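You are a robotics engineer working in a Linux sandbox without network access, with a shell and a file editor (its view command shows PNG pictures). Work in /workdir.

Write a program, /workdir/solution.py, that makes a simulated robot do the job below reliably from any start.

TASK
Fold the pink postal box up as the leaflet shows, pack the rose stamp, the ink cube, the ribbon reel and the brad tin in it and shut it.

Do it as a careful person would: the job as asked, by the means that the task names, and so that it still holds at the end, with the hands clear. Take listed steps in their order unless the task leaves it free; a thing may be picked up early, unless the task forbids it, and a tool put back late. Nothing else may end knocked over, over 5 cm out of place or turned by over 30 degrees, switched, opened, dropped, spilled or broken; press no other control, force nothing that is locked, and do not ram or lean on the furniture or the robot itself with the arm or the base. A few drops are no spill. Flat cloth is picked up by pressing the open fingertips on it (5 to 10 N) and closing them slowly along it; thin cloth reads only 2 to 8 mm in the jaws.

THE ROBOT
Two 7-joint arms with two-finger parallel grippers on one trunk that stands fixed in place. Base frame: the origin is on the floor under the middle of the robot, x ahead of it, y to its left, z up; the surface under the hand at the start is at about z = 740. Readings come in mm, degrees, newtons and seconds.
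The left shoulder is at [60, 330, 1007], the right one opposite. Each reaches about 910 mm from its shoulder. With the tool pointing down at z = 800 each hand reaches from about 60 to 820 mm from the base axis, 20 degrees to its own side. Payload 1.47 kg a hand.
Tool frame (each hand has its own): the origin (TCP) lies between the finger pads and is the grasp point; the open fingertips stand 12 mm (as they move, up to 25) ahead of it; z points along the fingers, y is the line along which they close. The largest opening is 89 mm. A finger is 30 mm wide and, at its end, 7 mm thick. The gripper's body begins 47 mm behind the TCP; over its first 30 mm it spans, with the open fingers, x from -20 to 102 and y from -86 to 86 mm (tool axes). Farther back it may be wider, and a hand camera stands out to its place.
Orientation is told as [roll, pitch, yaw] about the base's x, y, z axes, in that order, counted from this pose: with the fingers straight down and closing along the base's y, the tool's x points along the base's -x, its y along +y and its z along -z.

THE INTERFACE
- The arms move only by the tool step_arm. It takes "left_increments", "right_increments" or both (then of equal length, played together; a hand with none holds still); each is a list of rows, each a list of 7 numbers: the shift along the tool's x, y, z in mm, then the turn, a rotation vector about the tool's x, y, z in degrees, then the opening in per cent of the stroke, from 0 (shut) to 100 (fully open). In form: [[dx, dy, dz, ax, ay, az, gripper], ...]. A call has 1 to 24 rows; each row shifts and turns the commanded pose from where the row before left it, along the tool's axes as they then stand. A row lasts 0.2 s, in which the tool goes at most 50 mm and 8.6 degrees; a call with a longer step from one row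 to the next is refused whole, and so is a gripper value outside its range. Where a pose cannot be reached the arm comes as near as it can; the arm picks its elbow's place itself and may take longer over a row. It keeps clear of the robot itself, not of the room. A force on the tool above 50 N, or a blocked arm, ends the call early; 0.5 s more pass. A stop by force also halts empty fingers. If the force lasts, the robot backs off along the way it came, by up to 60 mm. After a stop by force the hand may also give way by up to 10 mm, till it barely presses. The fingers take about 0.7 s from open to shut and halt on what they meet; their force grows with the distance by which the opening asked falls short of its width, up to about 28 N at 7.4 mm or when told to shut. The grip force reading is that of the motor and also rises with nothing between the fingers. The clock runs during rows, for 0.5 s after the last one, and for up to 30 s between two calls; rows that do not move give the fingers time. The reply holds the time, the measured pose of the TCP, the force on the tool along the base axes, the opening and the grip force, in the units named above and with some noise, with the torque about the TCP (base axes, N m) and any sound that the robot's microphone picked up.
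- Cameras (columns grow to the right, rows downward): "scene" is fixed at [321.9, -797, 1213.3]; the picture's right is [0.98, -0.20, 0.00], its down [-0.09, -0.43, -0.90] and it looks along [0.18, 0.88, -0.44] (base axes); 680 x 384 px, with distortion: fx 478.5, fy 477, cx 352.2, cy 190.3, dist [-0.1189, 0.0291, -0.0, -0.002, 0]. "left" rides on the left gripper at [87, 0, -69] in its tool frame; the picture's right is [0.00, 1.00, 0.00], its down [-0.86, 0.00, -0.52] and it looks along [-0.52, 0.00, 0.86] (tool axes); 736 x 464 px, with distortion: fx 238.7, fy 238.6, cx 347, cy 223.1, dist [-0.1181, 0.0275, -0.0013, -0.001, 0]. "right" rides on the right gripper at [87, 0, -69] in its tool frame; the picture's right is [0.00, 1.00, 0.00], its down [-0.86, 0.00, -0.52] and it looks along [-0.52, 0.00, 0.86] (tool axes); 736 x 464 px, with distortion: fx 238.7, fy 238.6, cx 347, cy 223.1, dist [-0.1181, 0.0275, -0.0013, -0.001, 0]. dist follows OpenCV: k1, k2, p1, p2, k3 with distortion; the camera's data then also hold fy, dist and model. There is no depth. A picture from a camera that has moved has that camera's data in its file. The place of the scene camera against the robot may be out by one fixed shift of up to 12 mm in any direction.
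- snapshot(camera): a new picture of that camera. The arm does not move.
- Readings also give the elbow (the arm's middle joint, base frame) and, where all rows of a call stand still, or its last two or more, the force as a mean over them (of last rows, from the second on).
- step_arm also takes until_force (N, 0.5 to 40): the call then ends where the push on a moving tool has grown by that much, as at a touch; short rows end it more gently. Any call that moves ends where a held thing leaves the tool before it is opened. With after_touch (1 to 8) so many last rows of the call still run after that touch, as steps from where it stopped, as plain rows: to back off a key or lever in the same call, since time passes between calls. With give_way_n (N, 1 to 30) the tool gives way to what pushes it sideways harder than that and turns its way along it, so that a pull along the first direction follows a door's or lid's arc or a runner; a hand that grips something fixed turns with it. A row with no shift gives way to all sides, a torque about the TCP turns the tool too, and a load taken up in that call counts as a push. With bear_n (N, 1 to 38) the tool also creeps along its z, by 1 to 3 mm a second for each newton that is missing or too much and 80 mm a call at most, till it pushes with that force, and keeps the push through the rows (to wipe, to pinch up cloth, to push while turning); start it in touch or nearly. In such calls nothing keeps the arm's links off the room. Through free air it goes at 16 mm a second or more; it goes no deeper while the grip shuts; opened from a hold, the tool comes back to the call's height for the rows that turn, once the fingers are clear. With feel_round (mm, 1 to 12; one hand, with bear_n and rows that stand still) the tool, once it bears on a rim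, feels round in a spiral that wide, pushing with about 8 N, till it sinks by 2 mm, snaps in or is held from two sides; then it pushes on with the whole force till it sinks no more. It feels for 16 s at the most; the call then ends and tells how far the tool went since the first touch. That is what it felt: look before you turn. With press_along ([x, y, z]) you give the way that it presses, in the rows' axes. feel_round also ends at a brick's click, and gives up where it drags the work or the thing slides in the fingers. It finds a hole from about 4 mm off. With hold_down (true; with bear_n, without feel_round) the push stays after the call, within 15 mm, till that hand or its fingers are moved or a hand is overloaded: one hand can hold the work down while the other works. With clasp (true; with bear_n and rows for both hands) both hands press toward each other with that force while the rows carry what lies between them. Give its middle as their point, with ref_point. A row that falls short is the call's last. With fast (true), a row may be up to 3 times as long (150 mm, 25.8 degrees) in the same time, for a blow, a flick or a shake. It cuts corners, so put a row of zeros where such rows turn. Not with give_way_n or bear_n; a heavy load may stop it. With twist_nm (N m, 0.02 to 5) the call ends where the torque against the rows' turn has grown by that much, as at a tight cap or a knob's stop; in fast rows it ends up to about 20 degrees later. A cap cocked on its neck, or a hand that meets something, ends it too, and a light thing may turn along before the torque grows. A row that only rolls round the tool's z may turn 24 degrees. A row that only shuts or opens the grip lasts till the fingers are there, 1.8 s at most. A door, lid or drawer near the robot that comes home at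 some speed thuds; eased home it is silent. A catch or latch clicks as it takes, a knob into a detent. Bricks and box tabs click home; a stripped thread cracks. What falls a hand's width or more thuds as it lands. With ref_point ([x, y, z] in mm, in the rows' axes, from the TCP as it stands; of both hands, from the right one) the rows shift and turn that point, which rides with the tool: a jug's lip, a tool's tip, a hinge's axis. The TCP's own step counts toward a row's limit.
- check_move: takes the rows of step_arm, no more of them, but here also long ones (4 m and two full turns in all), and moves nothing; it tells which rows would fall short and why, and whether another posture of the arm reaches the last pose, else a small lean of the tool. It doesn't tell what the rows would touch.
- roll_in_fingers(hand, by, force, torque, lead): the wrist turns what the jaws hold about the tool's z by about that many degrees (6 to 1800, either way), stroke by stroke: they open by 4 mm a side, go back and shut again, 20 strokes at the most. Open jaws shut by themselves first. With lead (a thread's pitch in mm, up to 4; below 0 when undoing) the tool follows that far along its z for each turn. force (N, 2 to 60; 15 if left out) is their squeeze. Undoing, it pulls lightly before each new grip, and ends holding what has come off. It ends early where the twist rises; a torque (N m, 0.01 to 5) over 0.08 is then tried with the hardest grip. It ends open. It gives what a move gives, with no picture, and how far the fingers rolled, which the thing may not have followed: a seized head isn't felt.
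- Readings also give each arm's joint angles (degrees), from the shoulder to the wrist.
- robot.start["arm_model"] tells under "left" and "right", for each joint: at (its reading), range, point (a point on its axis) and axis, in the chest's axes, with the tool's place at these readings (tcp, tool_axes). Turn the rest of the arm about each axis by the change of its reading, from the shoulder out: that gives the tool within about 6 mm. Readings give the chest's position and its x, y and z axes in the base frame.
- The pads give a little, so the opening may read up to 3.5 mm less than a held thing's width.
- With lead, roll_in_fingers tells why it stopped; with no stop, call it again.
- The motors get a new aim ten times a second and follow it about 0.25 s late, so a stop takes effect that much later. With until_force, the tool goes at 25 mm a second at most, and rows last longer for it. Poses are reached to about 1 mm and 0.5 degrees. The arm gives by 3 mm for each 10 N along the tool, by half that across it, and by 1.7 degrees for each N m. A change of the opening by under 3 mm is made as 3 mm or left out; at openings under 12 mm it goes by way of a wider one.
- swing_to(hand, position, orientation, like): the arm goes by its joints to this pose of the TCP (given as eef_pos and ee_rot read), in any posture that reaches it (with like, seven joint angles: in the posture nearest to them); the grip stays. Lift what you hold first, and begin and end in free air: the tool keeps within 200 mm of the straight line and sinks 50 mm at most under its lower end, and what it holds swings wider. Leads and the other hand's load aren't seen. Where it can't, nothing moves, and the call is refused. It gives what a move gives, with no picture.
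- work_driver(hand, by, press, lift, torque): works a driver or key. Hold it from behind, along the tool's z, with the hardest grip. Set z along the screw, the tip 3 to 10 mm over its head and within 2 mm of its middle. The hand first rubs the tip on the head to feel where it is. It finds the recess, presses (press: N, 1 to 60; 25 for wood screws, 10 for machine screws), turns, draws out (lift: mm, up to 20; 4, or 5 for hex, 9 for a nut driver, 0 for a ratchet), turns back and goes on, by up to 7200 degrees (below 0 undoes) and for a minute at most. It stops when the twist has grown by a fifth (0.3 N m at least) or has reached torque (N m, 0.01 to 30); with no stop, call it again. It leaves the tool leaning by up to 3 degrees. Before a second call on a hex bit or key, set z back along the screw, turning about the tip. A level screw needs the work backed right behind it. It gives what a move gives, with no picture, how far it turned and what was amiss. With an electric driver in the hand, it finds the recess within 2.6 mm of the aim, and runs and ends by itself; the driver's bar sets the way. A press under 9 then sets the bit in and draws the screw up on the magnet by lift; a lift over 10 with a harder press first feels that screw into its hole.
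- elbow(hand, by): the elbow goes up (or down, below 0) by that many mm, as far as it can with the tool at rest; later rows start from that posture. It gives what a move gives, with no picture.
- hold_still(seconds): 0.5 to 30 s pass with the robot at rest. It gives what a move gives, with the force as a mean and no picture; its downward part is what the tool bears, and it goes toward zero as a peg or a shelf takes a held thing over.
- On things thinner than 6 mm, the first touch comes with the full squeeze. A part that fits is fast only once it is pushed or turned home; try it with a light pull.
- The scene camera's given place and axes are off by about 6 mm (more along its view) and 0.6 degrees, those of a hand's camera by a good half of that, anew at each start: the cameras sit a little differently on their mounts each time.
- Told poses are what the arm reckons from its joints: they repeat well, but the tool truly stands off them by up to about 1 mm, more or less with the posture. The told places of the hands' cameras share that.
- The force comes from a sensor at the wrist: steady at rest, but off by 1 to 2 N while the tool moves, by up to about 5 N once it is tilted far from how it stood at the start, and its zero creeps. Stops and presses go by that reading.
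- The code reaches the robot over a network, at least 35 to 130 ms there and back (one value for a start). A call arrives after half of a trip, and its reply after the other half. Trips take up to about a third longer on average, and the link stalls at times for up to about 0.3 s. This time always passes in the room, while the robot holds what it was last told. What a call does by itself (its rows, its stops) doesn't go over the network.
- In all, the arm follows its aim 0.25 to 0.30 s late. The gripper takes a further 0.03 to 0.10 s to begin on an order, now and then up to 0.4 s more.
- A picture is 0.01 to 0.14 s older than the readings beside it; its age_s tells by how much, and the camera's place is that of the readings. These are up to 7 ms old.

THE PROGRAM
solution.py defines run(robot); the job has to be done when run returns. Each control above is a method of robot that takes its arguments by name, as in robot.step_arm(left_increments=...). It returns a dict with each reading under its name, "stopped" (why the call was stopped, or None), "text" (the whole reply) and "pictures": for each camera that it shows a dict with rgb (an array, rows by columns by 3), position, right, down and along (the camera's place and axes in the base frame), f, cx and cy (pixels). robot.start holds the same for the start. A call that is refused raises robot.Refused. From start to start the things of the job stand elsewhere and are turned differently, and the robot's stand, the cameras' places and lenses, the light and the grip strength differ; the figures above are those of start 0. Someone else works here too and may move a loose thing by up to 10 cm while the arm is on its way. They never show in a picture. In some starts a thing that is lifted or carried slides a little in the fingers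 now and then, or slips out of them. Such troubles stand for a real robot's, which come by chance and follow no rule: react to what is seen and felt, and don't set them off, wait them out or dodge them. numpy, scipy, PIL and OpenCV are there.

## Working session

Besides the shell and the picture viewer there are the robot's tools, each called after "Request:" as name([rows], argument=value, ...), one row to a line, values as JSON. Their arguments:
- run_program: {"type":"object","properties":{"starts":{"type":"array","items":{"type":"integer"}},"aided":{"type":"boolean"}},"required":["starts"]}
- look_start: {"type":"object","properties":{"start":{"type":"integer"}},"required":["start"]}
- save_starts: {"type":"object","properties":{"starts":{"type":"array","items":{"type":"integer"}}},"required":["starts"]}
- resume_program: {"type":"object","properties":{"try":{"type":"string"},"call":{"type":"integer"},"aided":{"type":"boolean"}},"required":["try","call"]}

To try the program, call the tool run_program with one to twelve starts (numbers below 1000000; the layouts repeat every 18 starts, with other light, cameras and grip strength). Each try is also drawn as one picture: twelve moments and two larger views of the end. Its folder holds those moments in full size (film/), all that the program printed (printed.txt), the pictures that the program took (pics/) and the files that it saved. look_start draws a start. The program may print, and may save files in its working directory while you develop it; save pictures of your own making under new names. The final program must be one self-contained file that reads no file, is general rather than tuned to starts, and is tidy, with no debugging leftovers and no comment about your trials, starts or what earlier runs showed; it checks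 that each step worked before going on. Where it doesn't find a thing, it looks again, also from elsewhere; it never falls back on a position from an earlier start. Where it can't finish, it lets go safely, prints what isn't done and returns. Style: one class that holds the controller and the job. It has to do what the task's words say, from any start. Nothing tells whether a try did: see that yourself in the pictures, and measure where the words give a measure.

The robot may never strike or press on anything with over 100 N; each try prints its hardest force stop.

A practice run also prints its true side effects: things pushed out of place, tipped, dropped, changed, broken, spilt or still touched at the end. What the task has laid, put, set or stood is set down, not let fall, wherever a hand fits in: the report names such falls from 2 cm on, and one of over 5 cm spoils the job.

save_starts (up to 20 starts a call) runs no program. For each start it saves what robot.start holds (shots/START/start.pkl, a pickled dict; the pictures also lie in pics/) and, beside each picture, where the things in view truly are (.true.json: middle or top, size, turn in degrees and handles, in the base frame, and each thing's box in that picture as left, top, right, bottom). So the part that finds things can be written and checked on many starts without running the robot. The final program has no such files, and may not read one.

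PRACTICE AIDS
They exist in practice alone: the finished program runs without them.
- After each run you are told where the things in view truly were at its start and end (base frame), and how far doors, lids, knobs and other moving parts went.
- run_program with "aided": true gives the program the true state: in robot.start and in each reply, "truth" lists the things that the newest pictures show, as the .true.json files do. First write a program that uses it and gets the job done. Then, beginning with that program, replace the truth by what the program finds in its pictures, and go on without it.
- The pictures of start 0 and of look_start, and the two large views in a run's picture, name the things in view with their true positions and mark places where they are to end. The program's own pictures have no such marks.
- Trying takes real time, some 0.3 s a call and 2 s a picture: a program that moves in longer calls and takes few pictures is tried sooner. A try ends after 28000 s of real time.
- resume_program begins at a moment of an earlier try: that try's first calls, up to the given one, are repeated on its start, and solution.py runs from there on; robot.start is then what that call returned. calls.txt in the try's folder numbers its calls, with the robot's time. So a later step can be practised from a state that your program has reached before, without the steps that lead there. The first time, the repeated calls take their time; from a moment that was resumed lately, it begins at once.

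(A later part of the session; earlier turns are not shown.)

Request:
run_program(starts=[150,151,152,153,154,155,156,157,158,159,160,161])

```text
start 150: the program ran to its end; ended at 702 s after 432 calls; force stops 0; side effects: none; picture: runs/104_start150/film.png
truly, at the start (base frame, mm): pink postal box middle [559.0, 60.0, 741.0], turned 167.0 degrees; rose stamp middle [716.0, 297.0, 750.0], turned 18.0 degrees; pink postal box inside top [558.0, 59.0, 743.0], turned 167.0 degrees; ink cube middle [723.0, -28.0, 750.0], turned 26.0 degrees; ribbon reel middle [717.0, -172.0, 750.0], turned 57.0 degrees; brad tin middle [700.0, -253.0, 750.0], turned 4.0 degrees; pink postal box right front ear middle [479.0, 190.0, 741.0], turned to -0.0 degrees (shut 90.0, open 0.0); pink postal box front wall middle [583.0, 165.0, 741.0], turned to -0.0 degrees (shut 90.0, open 0.0); pink postal box wall top middle [590.0, 193.0, 741.0], turned to -0.0 degrees (shut 90.0, open 0.0); pink postal box right side middle [454.0, 85.0, 741.0], turned to -0.0 degrees (shut 90.0, open 0.0); pink postal box inner wall middle [597.0, 221.0, 741.0], turned to -0.0 degrees (shut 90.0, open 0.0); pink postal box right lid wing middle [415.0, -124.0, 741.0], turned to 0.0 degrees (shut 90.0, open 0.0); pink postal box lid middle [510.0, -143.0, 741.0], turned to 0.0 degrees (shut 90.0, open 0.0); pink postal box left front ear middle [687.0, 140.0, 741.0], turned to -0.0 degrees (shut 90.0, open 0.0); pink postal box lid flap middle [488.0, -238.0, 741.0], turned to 0.0 degrees (shut 90.0, open 0.0); pink postal box right back ear middle [430.0, -19.0, 741.0], turned to 0.0 degrees (shut 90.0, open 0.0)
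truly, at the end (base frame, mm): pink postal box wall top middle [440.0, 93.0, 793.0], turned to 89.3 degrees (shut 90.0, open 0.0); pink postal box front wall middle [440.0, 96.0, 767.0], turned to 89.4 degrees (shut 90.0, open 0.0); pink postal box lid flap middle [439.0, 84.0, 770.0], turned to 86.8 degrees (shut 90.0, open 0.0); pink postal box inner wall middle [440.0, 89.0, 767.0], turned to 89.9 degrees (shut 90.0, open 0.0); pink postal box back wall middle [432.0, -68.0, 767.0], turned to 87.6 degrees (shut 90.0, open 0.0); pink postal box lid middle [435.0, 7.0, 792.0], turned to 92.9 degrees (shut 90.0, open 0.0); pink postal box left lid wing middle [512.0, 6.0, 772.0], turned to 92.0 degrees (shut 90.0, open 0.0); pink postal box left side middle [517.0, 10.0, 767.0], turned to 91.3 degrees (shut 90.0, open 0.0); pink postal box right lid wing middle [359.0, 14.0, 772.0], turned to 92.3 degrees (shut 90.0, open 0.0); pink postal box right side middle [355.0, 18.0, 767.0], turned to 91.3 degrees (shut 90.0, open 0.0); feed table middle [554.0, 430.0, 765.0], turned -90.0 degrees; crank middle [449.0, 465.0, 750.0], turned 0.0 degrees; bridge plate middle [654.0, 460.0, 755.0], turned -90.0 degrees; feed table middle [554.0, 560.0, 765.0], turned -90.0 degrees
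truly, parts that move: pink postal box right front ear turns from 90 (shut) to 0 (open) degrees: -0 at the start, -70.9 to 157 on the way, 89.6 at the end; pink postal box front wall turns from 90 (shut) to 0 (open) degrees: -0 at the start, -0.2 to 90.6 on the way, 89.4 at the end; pink postal box wall top turns from 90 (shut) to 0 (open) degrees: -0 at the start, -0 to 94.8 on the way, 89.3 at the end; pink postal box right side turns from 90 (shut) to 0 (open) degrees: -0 at the start, -0 to 158.6 on the way, 91.3 at the end; pink postal box inner wall turns from 90 (shut) to 0 (open) degrees: -0 at the start, -0 to 139.3 on the way, 89.9 at the end; pink postal box right lid wing turns from 90 (shut) to 0 (open) degrees: 0 at the start, 0 to 156.1 on the way, 92.3 at the end; pink postal box lid turns from 90 (shut) to 0 (open) degrees: 0 at the start, -3.5 to 92.9 on the way, 92.9 at the end; pink postal box left front ear turns from 90 (shut) to 0 (open) degrees: -0 at the start, -74.2 to 155 on the way, 89.6 at the end
The box is folded, packed and shut.

start 151: the program ran to its end; ended at 673 s after 411 calls; force stops 0; side effects: none; picture: runs/104_start151/film.png
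truly, at the start (base frame, mm): pink postal box middle [455.0, -61.0, 741.0], turned 173.0 degrees; rose stamp middle [624.0, 264.0, 750.0], turned -88.0 degrees; pink postal box inside top [455.0, -63.0, 743.0], turned 173.0 degrees; ink cube middle [641.0, -43.0, 750.0], turned 121.0 degrees; ribbon reel middle [600.0, -286.0, 750.0], turned -162.0 degrees; brad tin middle [621.0, -149.0, 750.0], turned 172.0 degrees; pink postal box inner wall middle [477.0, 102.0, 741.0], turned to -0.0 degrees (shut 90.0, open 0.0); pink postal box wall top middle [473.0, 74.0, 741.0], turned to -0.0 degrees (shut 90.0, open 0.0); pink postal box front wall middle [469.0, 45.0, 741.0], turned to -0.0 degrees (shut 90.0, open 0.0); pink postal box back wall middle [441.0, -168.0, 741.0], turned to -0.0 degrees (shut 90.0, open 0.0); pink postal box left back ear middle [547.0, -181.0, 741.0], turned to 0.0 degrees (shut 90.0, open 0.0); pink postal box left lid wing middle [523.0, -285.0, 741.0], turned to 0.0 degrees (shut 90.0, open 0.0); pink postal box right front ear middle [363.0, 59.0, 741.0], turned to -0.0 degrees (shut 90.0, open 0.0); pink postal box lid middle [428.0, -269.0, 741.0], turned to 0.0 degrees (shut 90.0, open 0.0); pink postal box left front ear middle [575.0, 31.0, 741.0], turned to -0.0 degrees (shut 90.0, open 0.0); pink postal box right lid wing middle [332.0, -260.0, 741.0], turned to 0.0 degrees (shut 90.0, open 0.0)
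truly, at the end (base frame, mm): pink postal box middle [417.0, 13.0, 741.0], turned 178.0 degrees; pink postal box wall top middle [420.0, 92.0, 793.0], turned to 89.3 degrees (shut 90.0, open 0.0); pink postal box front wall middle [420.0, 95.0, 767.0], turned to 89.4 degrees (shut 90.0, open 0.0); pink postal box lid flap middle [420.0, 84.0, 770.0], turned to 86.7 degrees (shut 90.0, open 0.0); pink postal box inner wall middle [420.0, 88.0, 767.0], turned to 90.0 degrees (shut 90.0, open 0.0); pink postal box back wall middle [414.0, -69.0, 767.0], turned to 87.5 degrees (shut 90.0, open 0.0); pink postal box lid middle [417.0, 6.0, 792.0], turned to 93.0 degrees (shut 90.0, open 0.0); pink postal box left lid wing middle [493.0, 6.0, 772.0], turned to 92.1 degrees (shut 90.0, open 0.0); pink postal box left side middle [498.0, 10.0, 767.0], turned to 91.3 degrees (shut 90.0, open 0.0); pink postal box right lid wing middle [341.0, 12.0, 772.0], turned to 91.9 degrees (shut 90.0, open 0.0); pink postal box right side middle [336.0, 17.0, 767.0], turned to 91.3 degrees (shut 90.0, open 0.0); feed table middle [454.0, 430.0, 765.0], turned -90.0 degrees; crank middle [349.0, 465.0, 750.0], turned 0.0 degrees; bridge plate middle [554.0, 460.0, 755.0], turned -90.0 degrees; postal box leaflet middle [819.0, -75.0, 873.0], turned -91.0 degrees; feed table middle [454.0, 560.0, 765.0], turned -90.0 degrees
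truly, parts that move: pink postal box inner wall turns from 90 (shut) to 0 (open) degrees: -0 at the start, -0 to 138 on the way, 90 at the end; pink postal box wall top turns from 90 (shut) to 0 (open) degrees: -0 at the start, -0 to 94.8 on the way, 89.3 at the end; pink postal box front wall turns from 90 (shut) to 0 (open) degrees: -0 at the start, -0.2 to 90.6 on the way, 89.4 at the end; pink postal box back wall turns from 90 (shut) to 0 (open) degrees: -0 at the start, -1.8 to 90.5 on the way, 87.5 at the end; pink postal box left back ear turns from 90 (shut) to 0 (open) degrees: 0 at the start, -74.9 to 155.3 on the way, 89.5 at the end; pink postal box left lid wing turns from 90 (shut) to 0 (open) degrees: 0 at the start, -0.3 to 155.7 on the way, 92.1 at the end; pink postal box right front ear turns from 90 (shut) to 0 (open) degrees: -0 at the start, -72.3 to 158.6 on the way, 89.6 at the end; pink postal box lid turns from 90 (shut) to 0 (open) degrees: 0 at the start, -5.2 to 93 on the way, 93 at the end
The box is folded, packed and shut.

start 152: the program ran to its end; ended at 702 s after 427 calls; force stops 0; side effects: none; picture: runs/104_start152/film.png
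truly, at the start (base frame, mm): pink postal box middle [407.0, 77.0, 741.0], turned -162.0 degrees; rose stamp middle [565.0, 226.0, 750.0], turned -55.0 degrees; pink postal box inside top [407.0, 75.0, 743.0], turned -162.0 degrees; ink cube middle [624.0, 56.0, 750.0], turned 77.0 degrees; ribbon reel middle [647.0, -196.0, 750.0], turned 86.0 degrees; brad tin middle [637.0, -276.0, 750.0], turned -112.0 degrees; pink postal box lid middle [470.0, -122.0, 741.0], turned to 0.0 degrees (shut 90.0, open 0.0); pink postal box right lid wing middle [379.0, -155.0, 741.0], turned to 0.0 degrees (shut 90.0, open 0.0); pink postal box front wall middle [374.0, 179.0, 741.0], turned to -0.0 degrees (shut 90.0, open 0.0); pink postal box left front ear middle [476.0, 212.0, 741.0], turned to -0.0 degrees (shut 90.0, open 0.0); pink postal box lid flap middle [500.0, -215.0, 741.0], turned to 0.0 degrees (shut 90.0, open 0.0); pink postal box wall top middle [365.0, 207.0, 741.0], turned to -0.0 degrees (shut 90.0, open 0.0); pink postal box inner wall middle [356.0, 234.0, 741.0], turned to -0.0 degrees (shut 90.0, open 0.0); pink postal box back wall middle [439.0, -25.0, 741.0], turned to -0.0 degrees (shut 90.0, open 0.0); pink postal box left side middle [509.0, 110.0, 741.0], turned to -0.0 degrees (shut 90.0, open 0.0); pink postal box left lid wing middle [564.0, -96.0, 741.0], turned to 0.0 degrees (shut 90.0, open 0.0)
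truly, at the end (base frame, mm): pink postal box middle [419.0, 11.0, 741.0], turned 176.0 degrees; pink postal box wall top middle [425.0, 90.0, 793.0], turned to 89.6 degrees (shut 90.0, open 0.0); pink postal box front wall middle [425.0, 93.0, 767.0], turned to 89.4 degrees (shut 90.0, open 0.0); pink postal box lid flap middle [424.0, 81.0, 771.0], turned to 87.2 degrees (shut 90.0, open 0.0); pink postal box inner wall middle [424.0, 86.0, 767.0], turned to 89.6 degrees (shut 90.0, open 0.0); pink postal box back wall middle [414.0, -71.0, 767.0], turned to 87.5 degrees (shut 90.0, open 0.0); pink postal box lid middle [419.0, 4.0, 792.0], turned to 92.5 degrees (shut 90.0, open 0.0); pink postal box left lid wing middle [495.0, 3.0, 773.0], turned to 91.9 degrees (shut 90.0, open 0.0); pink postal box left side middle [500.0, 6.0, 767.0], turned to 91.3 degrees (shut 90.0, open 0.0); pink postal box right lid wing middle [343.0, 13.0, 773.0], turned to 92.5 degrees (shut 90.0, open 0.0); pink postal box right side middle [339.0, 17.0, 767.0], turned to 91.3 degrees (shut 90.0, open 0.0); feed table middle [454.0, 430.0, 765.0], turned -90.0 degrees; bridge plate middle [554.0, 460.0, 755.0], turned -90.0 degrees; crank middle [349.0, 465.0, 750.0], turned 0.0 degrees; postal box leaflet middle [802.0, 18.0, 873.0], turned -87.0 degrees; feed table middle [454.0, 560.0, 765.0], turned -90.0 degrees
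truly, parts that move: pink postal box lid turns from 90 (shut) to 0 (open) degrees: 0 at the start, -3.7 to 92.5 on the way, 92.5 at the end; pink postal box right lid wing turns from 90 (shut) to 0 (open) degrees: 0 at the start, 0 to 156.3 on the way, 92.5 at the end; pink postal box front wall turns from 90 (shut) to 0 (open) degrees: -0 at the start, -0.1 to 90.6 on the way, 89.4 at the end; pink postal box left front ear turns from 90 (shut) to 0 (open) degrees: -0 at the start, -74.7 to 155.8 on the way, 89.6 at the end; pink postal box lid flap turns from 90 (shut) to 0 (open) degrees: 0 at the start, -48.6 to 114 on the way, 87.2 at the end; pink postal box wall top turns from 90 (shut) to 0 (open) degrees: -0 at the start, -0 to 94.7 on the way, 89.6 at the end; pink postal box inner wall turns from 90 (shut) to 0 (open) degrees: -0 at the start, -0 to 139.2 on the way, 89.6 at the end; pink postal box back wall turns from 90 (shut) to 0 (open) degrees: -0 at the start, -1.8 to 90.5 on the way, 87.5 at the end
The box is folded, packed and shut.

start 153: the program ran to its end; ended at 691 s after 421 calls; force stops 0; side effects: none; picture: runs/104_start153/film.png
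truly, at the start (base frame, mm): pink postal box middle [535.0, -226.0, 741.0], turned 162.0 degrees; rose stamp middle [497.0, 16.0, 750.0], turned -9.0 degrees; pink postal box inside top [535.0, -227.0, 743.0], turned 162.0 degrees; ink cube middle [700.0, 32.0, 750.0], turned 23.0 degrees; ribbon reel middle [712.0, -56.0, 750.0], turned 144.0 degrees; brad tin middle [767.0, -320.0, 750.0], turned 82.0 degrees; thumb nut middle [439.0, 550.0, 747.0], turned -90.0 degrees; pink postal box back wall middle [503.0, -328.0, 741.0], turned to -0.0 degrees (shut 90.0, open 0.0); pink postal box right back ear middle [401.0, -295.0, 741.0], turned to 0.0 degrees (shut 90.0, open 0.0); pink postal box lid middle [472.0, -425.0, 741.0], turned to -0.0 degrees (shut 90.0, open 0.0); pink postal box right lid wing middle [379.0, -399.0, 741.0], turned to 0.0 degrees (shut 90.0, open 0.0); thumb nut middle [439.0, 610.0, 747.0], turned -90.0 degrees; feed table middle [554.0, 510.0, 765.0], turned -90.0 degrees; crank middle [449.0, 415.0, 750.0], turned 0.0 degrees; thumb nut middle [439.0, 670.0, 747.0], turned -90.0 degrees; pink postal box right side middle [433.0, -193.0, 741.0], turned to -0.0 degrees (shut 90.0, open 0.0)
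truly, at the end (base frame, mm): pink postal box middle [439.0, 15.0, 741.0], turned 179.0 degrees; pink postal box wall top middle [441.0, 93.0, 793.0], turned to 89.2 degrees (shut 90.0, open 0.0); pink postal box front wall middle [441.0, 97.0, 767.0], turned to 89.4 degrees (shut 90.0, open 0.0); pink postal box lid flap middle [440.0, 85.0, 771.0], turned to 87.1 degrees (shut 90.0, open 0.0); pink postal box inner wall middle [441.0, 90.0, 767.0], turned to 90.0 degrees (shut 90.0, open 0.0); pink postal box back wall middle [437.0, -68.0, 767.0], turned to 87.5 degrees (shut 90.0, open 0.0); pink postal box lid middle [439.0, 8.0, 792.0], turned to 92.6 degrees (shut 90.0, open 0.0); pink postal box left lid wing middle [515.0, 9.0, 773.0], turned to 91.7 degrees (shut 90.0, open 0.0); pink postal box left side middle [520.0, 13.0, 767.0], turned to 91.3 degrees (shut 90.0, open 0.0); pink postal box right lid wing middle [362.0, 13.0, 773.0], turned to 92.1 degrees (shut 90.0, open 0.0); pink postal box right side middle [358.0, 17.0, 767.0], turned to 91.0 degrees (shut 90.0, open 0.0); feed table middle [554.0, 380.0, 765.0], turned -90.0 degrees; crank middle [449.0, 415.0, 750.0], turned 0.0 degrees; bridge plate middle [654.0, 410.0, 755.0], turned -90.0 degrees; feed table middle [554.0, 510.0, 765.0], turned -90.0 degrees; thumb nut middle [439.0, 550.0, 747.0], turned -90.0 degrees
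truly, parts that move: pink postal box back wall turns from 90 (shut) to 0 (open) degrees: -0 at the start, -0.8 to 90.5 on the way, 87.5 at the end; pink postal box right back ear turns from 90 (shut) to 0 (open) degrees: 0 at the start, -69.7 to 158.2 on the way, 89.5 at the end; pink postal box lid turns from 90 (shut) to 0 (open) degrees: -0 at the start, -3.3 to 92.6 on the way, 92.6 at the end; pink postal box right lid wing turns from 90 (shut) to 0 (open) degrees: 0 at the start, 0 to 156.1 on the way, 92.1 at the end; pink postal box right side turns from 90 (shut) to 0 (open) degrees: -0 at the start, -0 to 158.2 on the way, 91 at the end; pink postal box left lid wing turns from 90 (shut) to 0 (open) degrees: 0 at the start, 0 to 155.6 on the way, 91.7 at the end; pink postal box lid flap turns from 90 (shut) to 0 (open) degrees: -0 at the start, -49.9 to 113.6 on the way, 87.1 at the end; pink postal box right front ear turns from 90 (shut) to 0 (open) degrees: -0 at the start, -69.8 to 158.6 on the way, 89.6 at the end
The box is folded, packed and shut.

start 154: the program ran to its end; ended at 682 s after 416 calls; force stops 0; side effects: none; picture: runs/104_start154/film.png
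truly, at the start (base frame, mm): pink postal box middle [385.0, -8.0, 741.0], turned 162.0 degrees; rose stamp middle [630.0, 85.0, 750.0], turned 173.0 degrees; pink postal box inside top [385.0, -9.0, 743.0], turned 162.0 degrees; ink cube middle [618.0, 10.0, 750.0], turned 97.0 degrees; ribbon reel middle [620.0, -51.0, 750.0], turned -3.0 degrees; brad tin middle [607.0, -281.0, 750.0], turned -19.0 degrees; pink postal box inner wall middle [437.0, 149.0, 741.0], turned to -0.0 degrees (shut 90.0, open 0.0); pink postal box wall top middle [428.0, 122.0, 741.0], turned to -0.0 degrees (shut 90.0, open 0.0); pink postal box front wall middle [419.0, 94.0, 741.0], turned to -0.0 degrees (shut 90.0, open 0.0); pink postal box right front ear middle [317.0, 128.0, 741.0], turned to -0.0 degrees (shut 90.0, open 0.0); pink postal box left front ear middle [521.0, 61.0, 741.0], turned to -0.0 degrees (shut 90.0, open 0.0); pink postal box left lid wing middle [411.0, -240.0, 741.0], turned to 0.0 degrees (shut 90.0, open 0.0); pink postal box lid middle [320.0, -206.0, 741.0], turned to -0.0 degrees (shut 90.0, open 0.0); pink postal box left back ear middle [454.0, -142.0, 741.0], turned to 0.0 degrees (shut 90.0, open 0.0); pink postal box back wall middle [352.0, -109.0, 741.0], turned to -0.0 degrees (shut 90.0, open 0.0); pink postal box lid flap middle [289.0, -299.0, 741.0], turned to 0.0 degrees (shut 90.0, open 0.0)
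truly, at the end (base frame, mm): pink postal box wall top middle [408.0, 90.0, 793.0], turned to 89.2 degrees (shut 90.0, open 0.0); pink postal box front wall middle [408.0, 94.0, 767.0], turned to 89.4 degrees (shut 90.0, open 0.0); pink postal box back wall middle [405.0, -71.0, 767.0], turned to 87.6 degrees (shut 90.0, open 0.0); pink postal box inner wall middle [408.0, 86.0, 767.0], turned to 90.0 degrees (shut 90.0, open 0.0); pink postal box lid flap middle [408.0, 82.0, 769.0], turned to 86.4 degrees (shut 90.0, open 0.0); pink postal box lid middle [407.0, 5.0, 791.0], turned to 93.3 degrees (shut 90.0, open 0.0); pink postal box left lid wing middle [483.0, 6.0, 772.0], turned to 92.7 degrees (shut 90.0, open 0.0); pink postal box left side middle [488.0, 10.0, 767.0], turned to 91.3 degrees (shut 90.0, open 0.0); pink postal box right side middle [326.0, 13.0, 767.0], turned to 91.3 degrees (shut 90.0, open 0.0); feed table middle [454.0, 430.0, 765.0], turned -90.0 degrees; crank middle [349.0, 465.0, 750.0], turned 0.0 degrees; bridge plate middle [554.0, 460.0, 755.0], turned -90.0 degrees; postal box leaflet middle [798.0, -15.0, 873.0], turned -93.0 degrees; feed table middle [454.0, 560.0, 765.0], turned -90.0 degrees
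truly, parts that move: pink postal box inner wall turns from 90 (shut) to 0 (open) degrees: -0 at the start, -0 to 139 on the way, 90 at the end; pink postal box wall top turns from 90 (shut) to 0 (open) degrees: -0 at the start, -0 to 94.5 on the way, 89.2 at the end; pink postal box front wall turns from 90 (shut) to 0 (open) degrees: -0 at the start, -0.2 to 90.6 on the way, 89.4 at the end; pink postal box right front ear turns from 90 (shut) to 0 (open) degrees: -0 at the start, -70.5 to 157.4 on the way, 89.6 at the end; pink postal box left front ear turns from 90 (shut) to 0 (open) degrees: -0 at the start, -74.7 to 155.3 on the way, 89.6 at the end; pink postal box left lid wing turns from 90 (shut) to 0 (open) degrees: 0 at the start, -0.2 to 156.6 on the way, 92.7 at the end; pink postal box lid turns from 90 (shut) to 0 (open) degrees: -0 at the start, -3.5 to 93.3 on the way, 93.3 at the end; pink postal box left back ear turns from 90 (shut) to 0 (open) degrees: 0 at the start, -74.7 to 155.9 on the way, 89.5 at the end
The box is folded, packed and shut.

start 155: the program ran to its end; ended at 759 s after 485 calls; force stops 0; side effects: none; picture: runs/104_start155/film.png
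truly, at the start (base frame, mm): pink postal box middle [495.0, 111.0, 741.0], turned 161.0 degrees; rose stamp middle [694.0, 225.0, 750.0], turned 69.0 degrees; pink postal box inside top [495.0, 110.0, 743.0], turned 161.0 degrees; ink cube middle [672.0, 132.0, 750.0], turned -109.0 degrees; ribbon reel middle [656.0, -81.0, 750.0], turned -6.0 degrees; brad tin middle [582.0, -296.0, 750.0], turned -64.0 degrees; pink postal box right side middle [394.0, 147.0, 741.0], turned to -0.0 degrees (shut 90.0, open 0.0); pink postal box right front ear middle [430.0, 248.0, 741.0], turned to -0.0 degrees (shut 90.0, open 0.0); pink postal box lid flap middle [394.0, -178.0, 741.0], turned to 0.0 degrees (shut 90.0, open 0.0); pink postal box front wall middle [531.0, 213.0, 741.0], turned to -0.0 degrees (shut 90.0, open 0.0); pink postal box lid middle [426.0, -86.0, 741.0], turned to 0.0 degrees (shut 90.0, open 0.0); pink postal box wall top middle [540.0, 240.0, 741.0], turned to -0.0 degrees (shut 90.0, open 0.0); pink postal box left lid wing middle [517.0, -121.0, 741.0], turned to 0.0 degrees (shut 90.0, open 0.0); pink postal box inner wall middle [549.0, 267.0, 741.0], turned to -0.0 degrees (shut 90.0, open 0.0); pink postal box right back ear middle [359.0, 46.0, 741.0], turned to 0.0 degrees (shut 90.0, open 0.0); pink postal box right lid wing middle [334.0, -58.0, 741.0], turned to 0.0 degrees (shut 90.0, open 0.0)
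truly, at the end (base frame, mm): pink postal box middle [414.0, 56.0, 741.0], turned 177.0 degrees; pink postal box wall top middle [418.0, 135.0, 793.0], turned to 89.6 degrees (shut 90.0, open 0.0); pink postal box front wall middle [418.0, 138.0, 767.0], turned to 89.4 degrees (shut 90.0, open 0.0); pink postal box lid flap middle [418.0, 127.0, 771.0], turned to 87.0 degrees (shut 90.0, open 0.0); pink postal box back wall middle [409.0, -26.0, 767.0], turned to 87.5 degrees (shut 90.0, open 0.0); pink postal box inner wall middle [418.0, 131.0, 767.0], turned to 89.6 degrees (shut 90.0, open 0.0); pink postal box lid middle [413.0, 49.0, 792.0], turned to 92.7 degrees (shut 90.0, open 0.0); pink postal box left lid wing middle [490.0, 48.0, 773.0], turned to 92.3 degrees (shut 90.0, open 0.0); pink postal box left side middle [495.0, 52.0, 767.0], turned to 91.3 degrees (shut 90.0, open 0.0); pink postal box right lid wing middle [337.0, 57.0, 773.0], turned to 92.0 degrees (shut 90.0, open 0.0); pink postal box right side middle [333.0, 61.0, 767.0], turned to 91.2 degrees (shut 90.0, open 0.0); feed table middle [504.0, 430.0, 765.0], turned -90.0 degrees; crank middle [399.0, 465.0, 750.0], turned 0.0 degrees; bridge plate middle [604.0, 460.0, 755.0], turned -90.0 degrees; feed table middle [504.0, 560.0, 765.0], turned -90.0 degrees; postal box leaflet middle [813.0, -45.0, 873.0], turned -91.0 degrees
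truly, parts that move: pink postal box right side turns from 90 (shut) to 0 (open) degrees: -0 at the start, -0 to 157.8 on the way, 91.2 at the end; pink postal box right front ear turns from 90 (shut) to 0 (open) degrees: -0 at the start, -68.5 to 157 on the way, 89.6 at the end; pink postal box lid flap turns from 90 (shut) to 0 (open) degrees: 0 at the start, -49.1 to 113.2 on the way, 87 at the end; pink postal box front wall turns from 90 (shut) to 0 (open) degrees: -0 at the start, -0.2 to 90.6 on the way, 89.4 at the end; pink postal box lid turns from 90 (shut) to 0 (open) degrees: 0 at the start, -3 to 92.7 on the way, 92.7 at the end; pink postal box wall top turns from 90 (shut) to 0 (open) degrees: -0 at the start, -0 to 94.8 on the way, 89.6 at the end; pink postal box left lid wing turns from 90 (shut) to 0 (open) degrees: 0 at the start, 0 to 155.8 on the way, 92.3 at the end; pink postal box inner wall turns from 90 (shut) to 0 (open) degrees: -0 at the start, -0 to 138.3 on the way, 89.6 at the end
The box is folded, packed and shut.

start 156: the program ran to its end; ended at 697 s after 425 calls; force stops 0; side effects: none; picture: runs/104_start156/film.png
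truly, at the start (base frame, mm): pink postal box middle [409.0, -51.0, 741.0], turned -178.0 degrees; rose stamp middle [629.0, 90.0, 750.0], turned 20.0 degrees; pink postal box inside top [409.0, -53.0, 743.0], turned -178.0 degrees; ink cube middle [644.0, 155.0, 750.0], turned 17.0 degrees; ribbon reel middle [630.0, -99.0, 750.0], turned 58.0 degrees; brad tin middle [632.0, -298.0, 750.0], turned 8.0 degrees; pink postal box left lid wing middle [512.0, -261.0, 741.0], turned to 0.0 degrees (shut 90.0, open 0.0); pink postal box left back ear middle [519.0, -155.0, 741.0], turned to 0.0 degrees (shut 90.0, open 0.0); pink postal box lid middle [415.0, -261.0, 741.0], turned to 0.0 degrees (shut 90.0, open 0.0); pink postal box lid flap middle [418.0, -358.0, 741.0], turned to 0.0 degrees (shut 90.0, open 0.0); pink postal box inner wall middle [404.0, 113.0, 741.0], turned to -0.0 degrees (shut 90.0, open 0.0); pink postal box wall top middle [405.0, 85.0, 741.0], turned to -0.0 degrees (shut 90.0, open 0.0); pink postal box front wall middle [405.0, 56.0, 741.0], turned to -0.0 degrees (shut 90.0, open 0.0); pink postal box left front ear middle [512.0, 59.0, 741.0], turned to -0.0 degrees (shut 90.0, open 0.0); pink postal box back wall middle [412.0, -159.0, 741.0], turned to -0.0 degrees (shut 90.0, open 0.0); feed table middle [454.0, 330.0, 765.0], turned -90.0 degrees
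truly, at the end (base frame, mm): pink postal box wall top middle [419.0, 94.0, 793.0], turned to 89.8 degrees (shut 90.0, open 0.0); pink postal box front wall middle [419.0, 97.0, 767.0], turned to 89.4 degrees (shut 90.0, open 0.0); pink postal box inner wall middle [419.0, 90.0, 767.0], turned to 89.4 degrees (shut 90.0, open 0.0); pink postal box lid flap middle [419.0, 86.0, 769.0], turned to 86.4 degrees (shut 90.0, open 0.0); pink postal box back wall middle [410.0, -67.0, 767.0], turned to 87.6 degrees (shut 90.0, open 0.0); pink postal box lid middle [414.0, 9.0, 791.0], turned to 93.4 degrees (shut 90.0, open 0.0); pink postal box left lid wing middle [491.0, 7.0, 771.0], turned to 92.2 degrees (shut 90.0, open 0.0); pink postal box left side middle [496.0, 11.0, 767.0], turned to 91.2 degrees (shut 90.0, open 0.0); feed table middle [454.0, 330.0, 765.0], turned -90.0 degrees; pink postal box right side middle [334.0, 20.0, 767.0], turned to 91.2 degrees (shut 90.0, open 0.0); crank middle [349.0, 365.0, 750.0], turned 0.0 degrees; bridge plate middle [554.0, 360.0, 755.0], turned -90.0 degrees; feed table middle [454.0, 460.0, 765.0], turned -90.0 degrees; postal box leaflet middle [802.0, -62.0, 873.0], turned -87.0 degrees; thumb nut middle [339.0, 500.0, 747.0], turned -90.0 degrees
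truly, parts that move: pink postal box left lid wing turns from 90 (shut) to 0 (open) degrees: 0 at the start, -0.1 to 155.6 on the way, 92.2 at the end; pink postal box left back ear turns from 90 (shut) to 0 (open) degrees: 0 at the start, -75.2 to 155.2 on the way, 89.5 at the end; pink postal box lid turns from 90 (shut) to 0 (open) degrees: 0 at the start, -3.6 to 93.4 on the way, 93.4 at the end; pink postal box lid flap turns from 90 (shut) to 0 (open) degrees: 0 at the start, -48.9 to 112.7 on the way, 86.4 at the end; pink postal box inner wall turns from 90 (shut) to 0 (open) degrees: -0 at the start, -0 to 139.7 on the way, 89.4 at the end; pink postal box wall top turns from 90 (shut) to 0 (open) degrees: -0 at the start, -0 to 94.9 on the way, 89.8 at the end; pink postal box front wall turns from 90 (shut) to 0 (open) degrees: -0 at the start, -0.2 to 90.5 on the way, 89.4 at the end; pink postal box left front ear turns from 90 (shut) to 0 (open) degrees: -0 at the start, -75.2 to 154.6 on the way, 89.6 at the end
The box is folded, packed and shut.

start 157: the program ran to its end; ended at 739 s after 457 calls; force stops 0; side effects: none; picture: runs/104_start157/film.png
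truly, at the start (base frame, mm): pink postal box middle [378.0, 16.0, 741.0], turned 165.0 degrees; rose stamp middle [567.0, 213.0, 750.0], turned -48.0 degrees; pink postal box inside top [378.0, 14.0, 743.0], turned 165.0 degrees; ink cube middle [574.0, -80.0, 750.0], turned -49.0 degrees; ribbon reel middle [499.0, -181.0, 750.0], turned 108.0 degrees; brad tin middle [517.0, -307.0, 750.0], turned 70.0 degrees; pink postal box inner wall middle [422.0, 174.0, 741.0], turned to -0.0 degrees (shut 90.0, open 0.0); pink postal box wall top middle [415.0, 147.0, 741.0], turned to -0.0 degrees (shut 90.0, open 0.0); pink postal box front wall middle [407.0, 119.0, 741.0], turned to -0.0 degrees (shut 90.0, open 0.0); pink postal box left front ear middle [510.0, 91.0, 741.0], turned to -0.0 degrees (shut 90.0, open 0.0); pink postal box right front ear middle [304.0, 148.0, 741.0], turned to -0.0 degrees (shut 90.0, open 0.0); pink postal box left lid wing middle [415.0, -215.0, 741.0], turned to 0.0 degrees (shut 90.0, open 0.0); pink postal box lid middle [323.0, -186.0, 741.0], turned to 0.0 degrees (shut 90.0, open 0.0); pink postal box left back ear middle [453.0, -116.0, 741.0], turned to 0.0 degrees (shut 90.0, open 0.0); feed table middle [404.0, 380.0, 765.0], turned -90.0 degrees; pink postal box left side middle [482.0, -13.0, 741.0], turned to -0.0 degrees (shut 90.0, open 0.0)
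truly, at the end (base frame, mm): pink postal box middle [408.0, 29.0, 741.0], turned 179.0 degrees; pink postal box wall top middle [409.0, 107.0, 793.0], turned to 88.6 degrees (shut 90.0, open 0.0); pink postal box front wall middle [409.0, 111.0, 767.0], turned to 89.4 degrees (shut 90.0, open 0.0); pink postal box lid flap middle [409.0, 99.0, 772.0], turned to 87.4 degrees (shut 90.0, open 0.0); pink postal box back wall middle [406.0, -54.0, 767.0], turned to 87.5 degrees (shut 90.0, open 0.0); pink postal box inner wall middle [409.0, 104.0, 768.0], turned to 90.6 degrees (shut 90.0, open 0.0); pink postal box lid middle [407.0, 22.0, 793.0], turned to 92.3 degrees (shut 90.0, open 0.0); pink postal box left lid wing middle [484.0, 24.0, 773.0], turned to 92.1 degrees (shut 90.0, open 0.0); pink postal box left side middle [488.0, 28.0, 767.0], turned to 91.3 degrees (shut 90.0, open 0.0); pink postal box right side middle [327.0, 30.0, 767.0], turned to 91.2 degrees (shut 90.0, open 0.0); feed table middle [404.0, 380.0, 765.0], turned -90.0 degrees; bridge plate middle [504.0, 410.0, 755.0], turned -90.0 degrees; crank middle [299.0, 415.0, 750.0], turned 0.0 degrees; postal box leaflet middle [779.0, -90.0, 873.0], turned -88.0 degrees; feed table middle [404.0, 510.0, 765.0], turned -90.0 degrees; thumb nut middle [289.0, 550.0, 747.0], turned -90.0 degrees
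truly, parts that move: pink postal box inner wall turns from 90 (shut) to 0 (open) degrees: -0 at the start, -0 to 139.9 on the way, 90.6 at the end; pink postal box wall top turns from 90 (shut) to 0 (open) degrees: -0 at the start, -0 to 94.5 on the way, 88.6 at the end; pink postal box front wall turns from 90 (shut) to 0 (open) degrees: -0 at the start, -0.2 to 90.6 on the way, 89.4 at the end; pink postal box left front ear turns from 90 (shut) to 0 (open) degrees: -0 at the start, -75 to 156 on the way, 89.6 at the end; pink postal box right front ear turns from 90 (shut) to 0 (open) degrees: -0 at the start, -71.5 to 156.9 on the way, 89.6 at the end; pink postal box left lid wing turns from 90 (shut) to 0 (open) degrees: 0 at the start, -0.2 to 155.4 on the way, 92.1 at the end; pink postal box lid turns from 90 (shut) to 0 (open) degrees: 0 at the start, -4.4 to 92.3 on the way, 92.3 at the end; pink postal box left back ear turns from 90 (shut) to 0 (open) degrees: 0 at the start, -75 to 156.5 on the way, 89.5 at the end
The box is folded, packed and shut.

start 158: the program ran to its end; ended at 736 s after 451 calls; force stops 0; side effects: none; picture: runs/104_start158/film.png
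truly, at the start (base frame, mm): pink postal box middle [409.0, -170.0, 741.0], turned 174.0 degrees; rose stamp middle [608.0, 122.0, 750.0], turned -33.0 degrees; pink postal box inside top [409.0, -171.0, 743.0], turned 174.0 degrees; ink cube middle [568.0, 57.0, 750.0], turned 0.0 degrees; ribbon reel middle [586.0, -186.0, 750.0], turned -23.0 degrees; brad tin middle [593.0, -383.0, 750.0], turned 88.0 degrees; pink postal box left back ear middle [505.0, -286.0, 741.0], turned to 0.0 degrees (shut 90.0, open 0.0); pink postal box left lid wing middle [485.0, -390.0, 741.0], turned to 0.0 degrees (shut 90.0, open 0.0); pink postal box lid middle [389.0, -378.0, 741.0], turned to 0.0 degrees (shut 90.0, open 0.0); pink postal box back wall middle [398.0, -276.0, 741.0], turned to -0.0 degrees (shut 90.0, open 0.0); pink postal box left side middle [515.0, -180.0, 741.0], turned to -0.0 degrees (shut 90.0, open 0.0); pink postal box lid flap middle [379.0, -475.0, 741.0], turned to 0.0 degrees (shut 90.0, open 0.0); pink postal box inner wall middle [425.0, -6.0, 741.0], turned to 0.0 degrees (shut 90.0, open 0.0); pink postal box wall top middle [422.0, -34.0, 741.0], turned to -0.0 degrees (shut 90.0, open 0.0); pink postal box front wall middle [419.0, -63.0, 741.0], turned to -0.0 degrees (shut 90.0, open 0.0); postal box leaflet middle [749.0, -160.0, 873.0], turned -92.0 degrees
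truly, at the end (base frame, mm): pink postal box wall top middle [422.0, 89.0, 793.0], turned to 89.9 degrees (shut 90.0, open 0.0); pink postal box front wall middle [422.0, 93.0, 767.0], turned to 89.4 degrees (shut 90.0, open 0.0); pink postal box inner wall middle [422.0, 86.0, 767.0], turned to 89.3 degrees (shut 90.0, open 0.0); pink postal box lid flap middle [421.0, 81.0, 769.0], turned to 86.3 degrees (shut 90.0, open 0.0); pink postal box back wall middle [415.0, -72.0, 767.0], turned to 87.6 degrees (shut 90.0, open 0.0); pink postal box lid middle [418.0, 4.0, 791.0], turned to 93.4 degrees (shut 90.0, open 0.0); pink postal box left lid wing middle [494.0, 3.0, 771.0], turned to 92.2 degrees (shut 90.0, open 0.0); pink postal box left side middle [499.0, 7.0, 767.0], turned to 91.2 degrees (shut 90.0, open 0.0); pink postal box right side middle [337.0, 15.0, 767.0], turned to 91.2 degrees (shut 90.0, open 0.0); feed table middle [404.0, 330.0, 765.0], turned -90.0 degrees; bridge plate middle [504.0, 360.0, 755.0], turned -90.0 degrees; crank middle [299.0, 365.0, 750.0], turned 0.0 degrees; postal box leaflet middle [749.0, -160.0, 873.0], turned -92.0 degrees; feed table middle [404.0, 460.0, 765.0], turned -90.0 degrees; thumb nut middle [289.0, 500.0, 747.0], turned -90.0 degrees
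truly, parts that move: pink postal box left back ear turns from 90 (shut) to 0 (open) degrees: 0 at the start, -75 to 155.2 on the way, 89.5 at the end; pink postal box left lid wing turns from 90 (shut) to 0 (open) degrees: 0 at the start, -0.1 to 156 on the way, 92.2 at the end; pink postal box lid turns from 90 (shut) to 0 (open) degrees: 0 at the start, -4.4 to 93.4 on the way, 93.4 at the end; pink postal box back wall turns from 90 (shut) to 0 (open) degrees: -0 at the start, -1.5 to 90.5 on the way, 87.6 at the end; pink postal box left side turns from 90 (shut) to 0 (open) degrees: -0 at the start, -0 to 159.9 on the way, 91.2 at the end; pink postal box lid flap turns from 90 (shut) to 0 (open) degrees: 0 at the start, -49.3 to 113.2 on the way, 86.3 at the end; pink postal box inner wall turns from 90 (shut) to 0 (open) degrees: 0 at the start, 0 to 137.9 on the way, 89.3 at the end; pink postal box wall top turns from 90 (shut) to 0 (open) degrees: -0 at the start, -0 to 94.7 on the way, 89.9 at the end
The box is folded, packed and shut.

start 159: the program ran to its end; ended at 798 s after 479 calls; force stops 0; side effects: none; picture: runs/104_start159/film.png
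truly, at the start (base frame, mm): pink postal box middle [400.0, 9.0, 741.0], turned -178.0 degrees; rose stamp middle [636.0, -146.0, 750.0], turned -5.0 degrees; pink postal box inside top [400.0, 8.0, 743.0], turned -178.0 degrees; ink cube middle [584.0, 6.0, 750.0], turned 98.0 degrees; ribbon reel middle [597.0, -264.0, 750.0], turned 55.0 degrees; brad tin middle [643.0, -401.0, 750.0], turned -150.0 degrees; pink postal box front wall middle [396.0, 116.0, 741.0], turned to -0.0 degrees (shut 90.0, open 0.0); pink postal box wall top middle [394.0, 145.0, 741.0], turned to -0.0 degrees (shut 90.0, open 0.0); pink postal box right front ear middle [289.0, 112.0, 741.0], turned to -0.0 degrees (shut 90.0, open 0.0); pink postal box inner wall middle [393.0, 174.0, 741.0], turned to -0.0 degrees (shut 90.0, open 0.0); pink postal box right side middle [293.0, 5.0, 741.0], turned to -0.0 degrees (shut 90.0, open 0.0); pink postal box lid flap middle [414.0, -297.0, 741.0], turned to 0.0 degrees (shut 90.0, open 0.0); pink postal box left front ear middle [503.0, 121.0, 741.0], turned to -0.0 degrees (shut 90.0, open 0.0); pink postal box left side middle [507.0, 14.0, 741.0], turned to -0.0 degrees (shut 90.0, open 0.0); pink postal box lid middle [409.0, -200.0, 741.0], turned to 0.0 degrees (shut 90.0, open 0.0); pink postal box left lid wing middle [506.0, -199.0, 741.0], turned to 0.0 degrees (shut 90.0, open 0.0)
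truly, at the end (base frame, mm): pink postal box middle [413.0, 14.0, 741.0], turned 177.0 degrees; pink postal box wall top middle [417.0, 92.0, 793.0], turned to 89.0 degrees (shut 90.0, open 0.0); pink postal box front wall middle [418.0, 95.0, 767.0], turned to 89.4 degrees (shut 90.0, open 0.0); pink postal box lid flap middle [417.0, 84.0, 770.0], turned to 86.6 degrees (shut 90.0, open 0.0); pink postal box inner wall middle [417.0, 88.0, 767.0], turned to 90.2 degrees (shut 90.0, open 0.0); pink postal box back wall middle [409.0, -69.0, 767.0], turned to 87.6 degrees (shut 90.0, open 0.0); pink postal box lid middle [413.0, 6.0, 792.0], turned to 93.1 degrees (shut 90.0, open 0.0); pink postal box left lid wing middle [489.0, 5.0, 772.0], turned to 91.2 degrees (shut 90.0, open 0.0); pink postal box left side middle [494.0, 9.0, 767.0], turned to 91.3 degrees (shut 90.0, open 0.0); pink postal box right lid wing middle [337.0, 14.0, 772.0], turned to 92.2 degrees (shut 90.0, open 0.0); pink postal box right side middle [332.0, 18.0, 767.0], turned to 91.3 degrees (shut 90.0, open 0.0); feed table middle [454.0, 380.0, 765.0], turned -90.0 degrees; crank middle [349.0, 415.0, 750.0], turned 0.0 degrees; bridge plate middle [554.0, 410.0, 755.0], turned -90.0 degrees; feed table middle [454.0, 510.0, 765.0], turned -90.0 degrees; postal box leaflet middle [808.0, -62.0, 873.0], turned -90.0 degrees
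truly, parts that move: pink postal box front wall turns from 90 (shut) to 0 (open) degrees: -0 at the start, -0.2 to 90.6 on the way, 89.4 at the end; pink postal box wall top turns from 90 (shut) to 0 (open) degrees: -0 at the start, -0 to 94.3 on the way, 89 at the end; pink postal box right front ear turns from 90 (shut) to 0 (open) degrees: -0 at the start, -72.2 to 158.4 on the way, 89.6 at the end; pink postal box inner wall turns from 90 (shut) to 0 (open) degrees: -0 at the start, -0 to 138.6 on the way, 90.2 at the end; pink postal box right side turns from 90 (shut) to 0 (open) degrees: -0 at the start, -0 to 159 on the way, 91.3 at the end; pink postal box lid flap turns from 90 (shut) to 0 (open) degrees: 0 at the start, -50 to 114.1 on the way, 86.6 at the end; pink postal box left front ear turns from 90 (shut) to 0 (open) degrees: -0 at the start, -74.3 to 155.7 on the way, 89.6 at the end; pink postal box left side turns from 90 (shut) to 0 (open) degrees: -0 at the start, -0 to 159.7 on the way, 91.3 at the end
The box is folded, packed and shut.

start 160: the program ran to its end; ended at 745 s after 443 calls; force stops 0; side effects: none; picture: runs/104_start160/film.png
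truly, at the start (base frame, mm): pink postal box middle [466.0, -192.0, 741.0], turned -157.0 degrees; rose stamp middle [656.0, 136.0, 750.0], turned 93.0 degrees; pink postal box inside top [467.0, -194.0, 743.0], turned -157.0 degrees; ink cube middle [639.0, -13.0, 750.0], turned 67.0 degrees; ribbon reel middle [631.0, -81.0, 750.0], turned -80.0 degrees; brad tin middle [651.0, -287.0, 750.0], turned -55.0 degrees; pink postal box right side middle [368.0, -235.0, 741.0], turned to -0.0 degrees (shut 90.0, open 0.0); pink postal box right back ear middle [410.0, -333.0, 741.0], turned to 0.0 degrees (shut 90.0, open 0.0); pink postal box inner wall middle [401.0, -41.0, 741.0], turned to -0.0 degrees (shut 90.0, open 0.0); pink postal box right front ear middle [325.0, -136.0, 741.0], turned to -0.0 degrees (shut 90.0, open 0.0); pink postal box back wall middle [509.0, -291.0, 741.0], turned to -0.0 degrees (shut 90.0, open 0.0); pink postal box front wall middle [423.0, -94.0, 741.0], turned to -0.0 degrees (shut 90.0, open 0.0); pink postal box wall top middle [412.0, -67.0, 741.0], turned to -0.0 degrees (shut 90.0, open 0.0); pink postal box left side middle [564.0, -150.0, 741.0], turned to -0.0 degrees (shut 90.0, open 0.0); pink postal box left front ear middle [522.0, -51.0, 741.0], turned to -0.0 degrees (shut 90.0, open 0.0); pink postal box left back ear middle [607.0, -248.0, 741.0], turned to 0.0 degrees (shut 90.0, open 0.0)
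truly, at the end (base frame, mm): pink postal box middle [419.0, 14.0, 741.0], turned 177.0 degrees; pink postal box wall top middle [423.0, 92.0, 793.0], turned to 89.4 degrees (shut 90.0, open 0.0); pink postal box lid flap middle [423.0, 84.0, 773.0], turned to 87.6 degrees (shut 90.0, open 0.0); pink postal box front wall middle [424.0, 95.0, 767.0], turned to 89.4 degrees (shut 90.0, open 0.0); pink postal box inner wall middle [423.0, 88.0, 767.0], turned to 89.8 degrees (shut 90.0, open 0.0); pink postal box back wall middle [414.0, -69.0, 767.0], turned to 87.5 degrees (shut 90.0, open 0.0); pink postal box lid middle [419.0, 7.0, 793.0], turned to 92.0 degrees (shut 90.0, open 0.0); pink postal box left lid wing middle [495.0, 6.0, 774.0], turned to 92.0 degrees (shut 90.0, open 0.0); pink postal box left side middle [500.0, 9.0, 767.0], turned to 91.3 degrees (shut 90.0, open 0.0); feed table middle [454.0, 330.0, 765.0], turned -90.0 degrees; pink postal box right lid wing middle [343.0, 14.0, 774.0], turned to 92.4 degrees (shut 90.0, open 0.0); pink postal box right side middle [338.0, 18.0, 767.0], turned to 91.3 degrees (shut 90.0, open 0.0); crank middle [349.0, 365.0, 750.0], turned 0.0 degrees; bridge plate middle [554.0, 360.0, 755.0], turned -90.0 degrees; feed table middle [454.0, 460.0, 765.0], turned -90.0 degrees; thumb nut middle [339.0, 500.0, 747.0], turned -90.0 degrees
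truly, parts that move: pink postal box right side turns from 90 (shut) to 0 (open) degrees: -0 at the start, -0 to 159 on the way, 91.3 at the end; pink postal box right back ear turns from 90 (shut) to 0 (open) degrees: 0 at the start, -72.1 to 157.8 on the way, 89.5 at the end; pink postal box inner wall turns from 90 (shut) to 0 (open) degrees: -0 at the start, -0 to 138.3 on the way, 89.8 at the end; pink postal box right front ear turns from 90 (shut) to 0 (open) degrees: -0 at the start, -72.2 to 158.4 on the way, 89.6 at the end; pink postal box back wall turns from 90 (shut) to 0 (open) degrees: -0 at the start, -1.5 to 90.5 on the way, 87.5 at the end; pink postal box front wall turns from 90 (shut) to 0 (open) degrees: -0 at the start, -0.2 to 90.6 on the way, 89.4 at the end; pink postal box wall top turns from 90 (shut) to 0 (open) degrees: -0 at the start, -0 to 94.6 on the way, 89.4 at the end; pink postal box left side turns from 90 (shut) to 0 (open) degrees: -0 at the start, -0 to 159.7 on the way, 91.3 at the end
The box is folded, packed and shut.

start 161: the program ran to its end; ended at 716 s after 437 calls; force stops 0; side effects: none; picture: runs/104_start161/film.png
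truly, at the start (base frame, mm): pink postal box middle [414.0, 24.0, 741.0], turned -171.0 degrees; rose stamp middle [601.0, -68.0, 750.0], turned 28.0 degrees; pink postal box inside top [415.0, 23.0, 743.0], turned -171.0 degrees; ink cube middle [623.0, 87.0, 750.0], turned 8.0 degrees; ribbon reel middle [641.0, -158.0, 750.0], turned 55.0 degrees; brad tin middle [613.0, -347.0, 750.0], turned 116.0 degrees; pink postal box lid middle [448.0, -182.0, 741.0], turned to 0.0 degrees (shut 90.0, open 0.0); pink postal box right lid wing middle [353.0, -201.0, 741.0], turned to 0.0 degrees (shut 90.0, open 0.0); pink postal box lid flap middle [464.0, -278.0, 741.0], turned to 0.0 degrees (shut 90.0, open 0.0); pink postal box back wall middle [432.0, -82.0, 741.0], turned to -0.0 degrees (shut 90.0, open 0.0); pink postal box left lid wing middle [544.0, -170.0, 741.0], turned to 0.0 degrees (shut 90.0, open 0.0); pink postal box right back ear middle [326.0, -98.0, 741.0], turned to 0.0 degrees (shut 90.0, open 0.0); pink postal box front wall middle [397.0, 130.0, 741.0], turned to -0.0 degrees (shut 90.0, open 0.0); pink postal box left back ear middle [537.0, -64.0, 741.0], turned to 0.0 degrees (shut 90.0, open 0.0); pink postal box wall top middle [393.0, 159.0, 741.0], turned to -0.0 degrees (shut 90.0, open 0.0); pink postal box inner wall middle [388.0, 187.0, 741.0], turned to -0.0 degrees (shut 90.0, open 0.0)
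truly, at the end (base frame, mm): pink postal box middle [408.0, 54.0, 741.0], turned 177.0 degrees; pink postal box wall top middle [412.0, 132.0, 793.0], turned to 89.7 degrees (shut 90.0, open 0.0); pink postal box front wall middle [412.0, 135.0, 767.0], turned to 89.4 degrees (shut 90.0, open 0.0); pink postal box back wall middle [404.0, -29.0, 767.0], turned to 87.6 degrees (shut 90.0, open 0.0); pink postal box lid flap middle [412.0, 124.0, 770.0], turned to 86.8 degrees (shut 90.0, open 0.0); pink postal box inner wall middle [412.0, 128.0, 767.0], turned to 89.5 degrees (shut 90.0, open 0.0); pink postal box lid middle [408.0, 47.0, 792.0], turned to 92.9 degrees (shut 90.0, open 0.0); pink postal box left lid wing middle [484.0, 46.0, 772.0], turned to 91.8 degrees (shut 90.0, open 0.0); pink postal box left side middle [489.0, 49.0, 767.0], turned to 91.2 degrees (shut 90.0, open 0.0); pink postal box right lid wing middle [331.0, 53.0, 772.0], turned to 90.9 degrees (shut 90.0, open 0.0); pink postal box right side middle [327.0, 58.0, 767.0], turned to 91.2 degrees (shut 90.0, open 0.0); feed table middle [454.0, 380.0, 765.0], turned -90.0 degrees; crank middle [349.0, 415.0, 750.0], turned 0.0 degrees; bridge plate middle [554.0, 410.0, 755.0], turned -90.0 degrees; feed table middle [454.0, 510.0, 765.0], turned -90.0 degrees; postal box leaflet middle [805.0, -122.0, 873.0], turned -87.0 degrees
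truly, parts that move: pink postal box lid turns from 90 (shut) to 0 (open) degrees: 0 at the start, -4.5 to 92.9 on the way, 92.9 at the end; pink postal box right lid wing turns from 90 (shut) to 0 (open) degrees: 0 at the start, 0 to 153.8 on the way, 90.9 at the end; pink postal box lid flap turns from 90 (shut) to 0 (open) degrees: 0 at the start, -48.6 to 113.7 on the way, 86.8 at the end; pink postal box back wall turns from 90 (shut) to 0 (open) degrees: -0 at the start, -1.6 to 90.5 on the way, 87.6 at the end; pink postal box left lid wing turns from 90 (shut) to 0 (open) degrees: 0 at the start, 0 to 155.2 on the way, 91.8 at the end; pink postal box right back ear turns from 90 (shut) to 0 (open) degrees: 0 at the start, -71.4 to 159.5 on the way, 89.5 at the end; pink postal box front wall turns from 90 (shut) to 0 (open) degrees: -0 at the start, -0.2 to 90.5 on the way, 89.4 at the end; pink postal box left back ear turns from 90 (shut) to 0 (open) degrees: 0 at the start, -75.2 to 154 on the way, 89.5 at the end
The box is folded, packed and shut.
```

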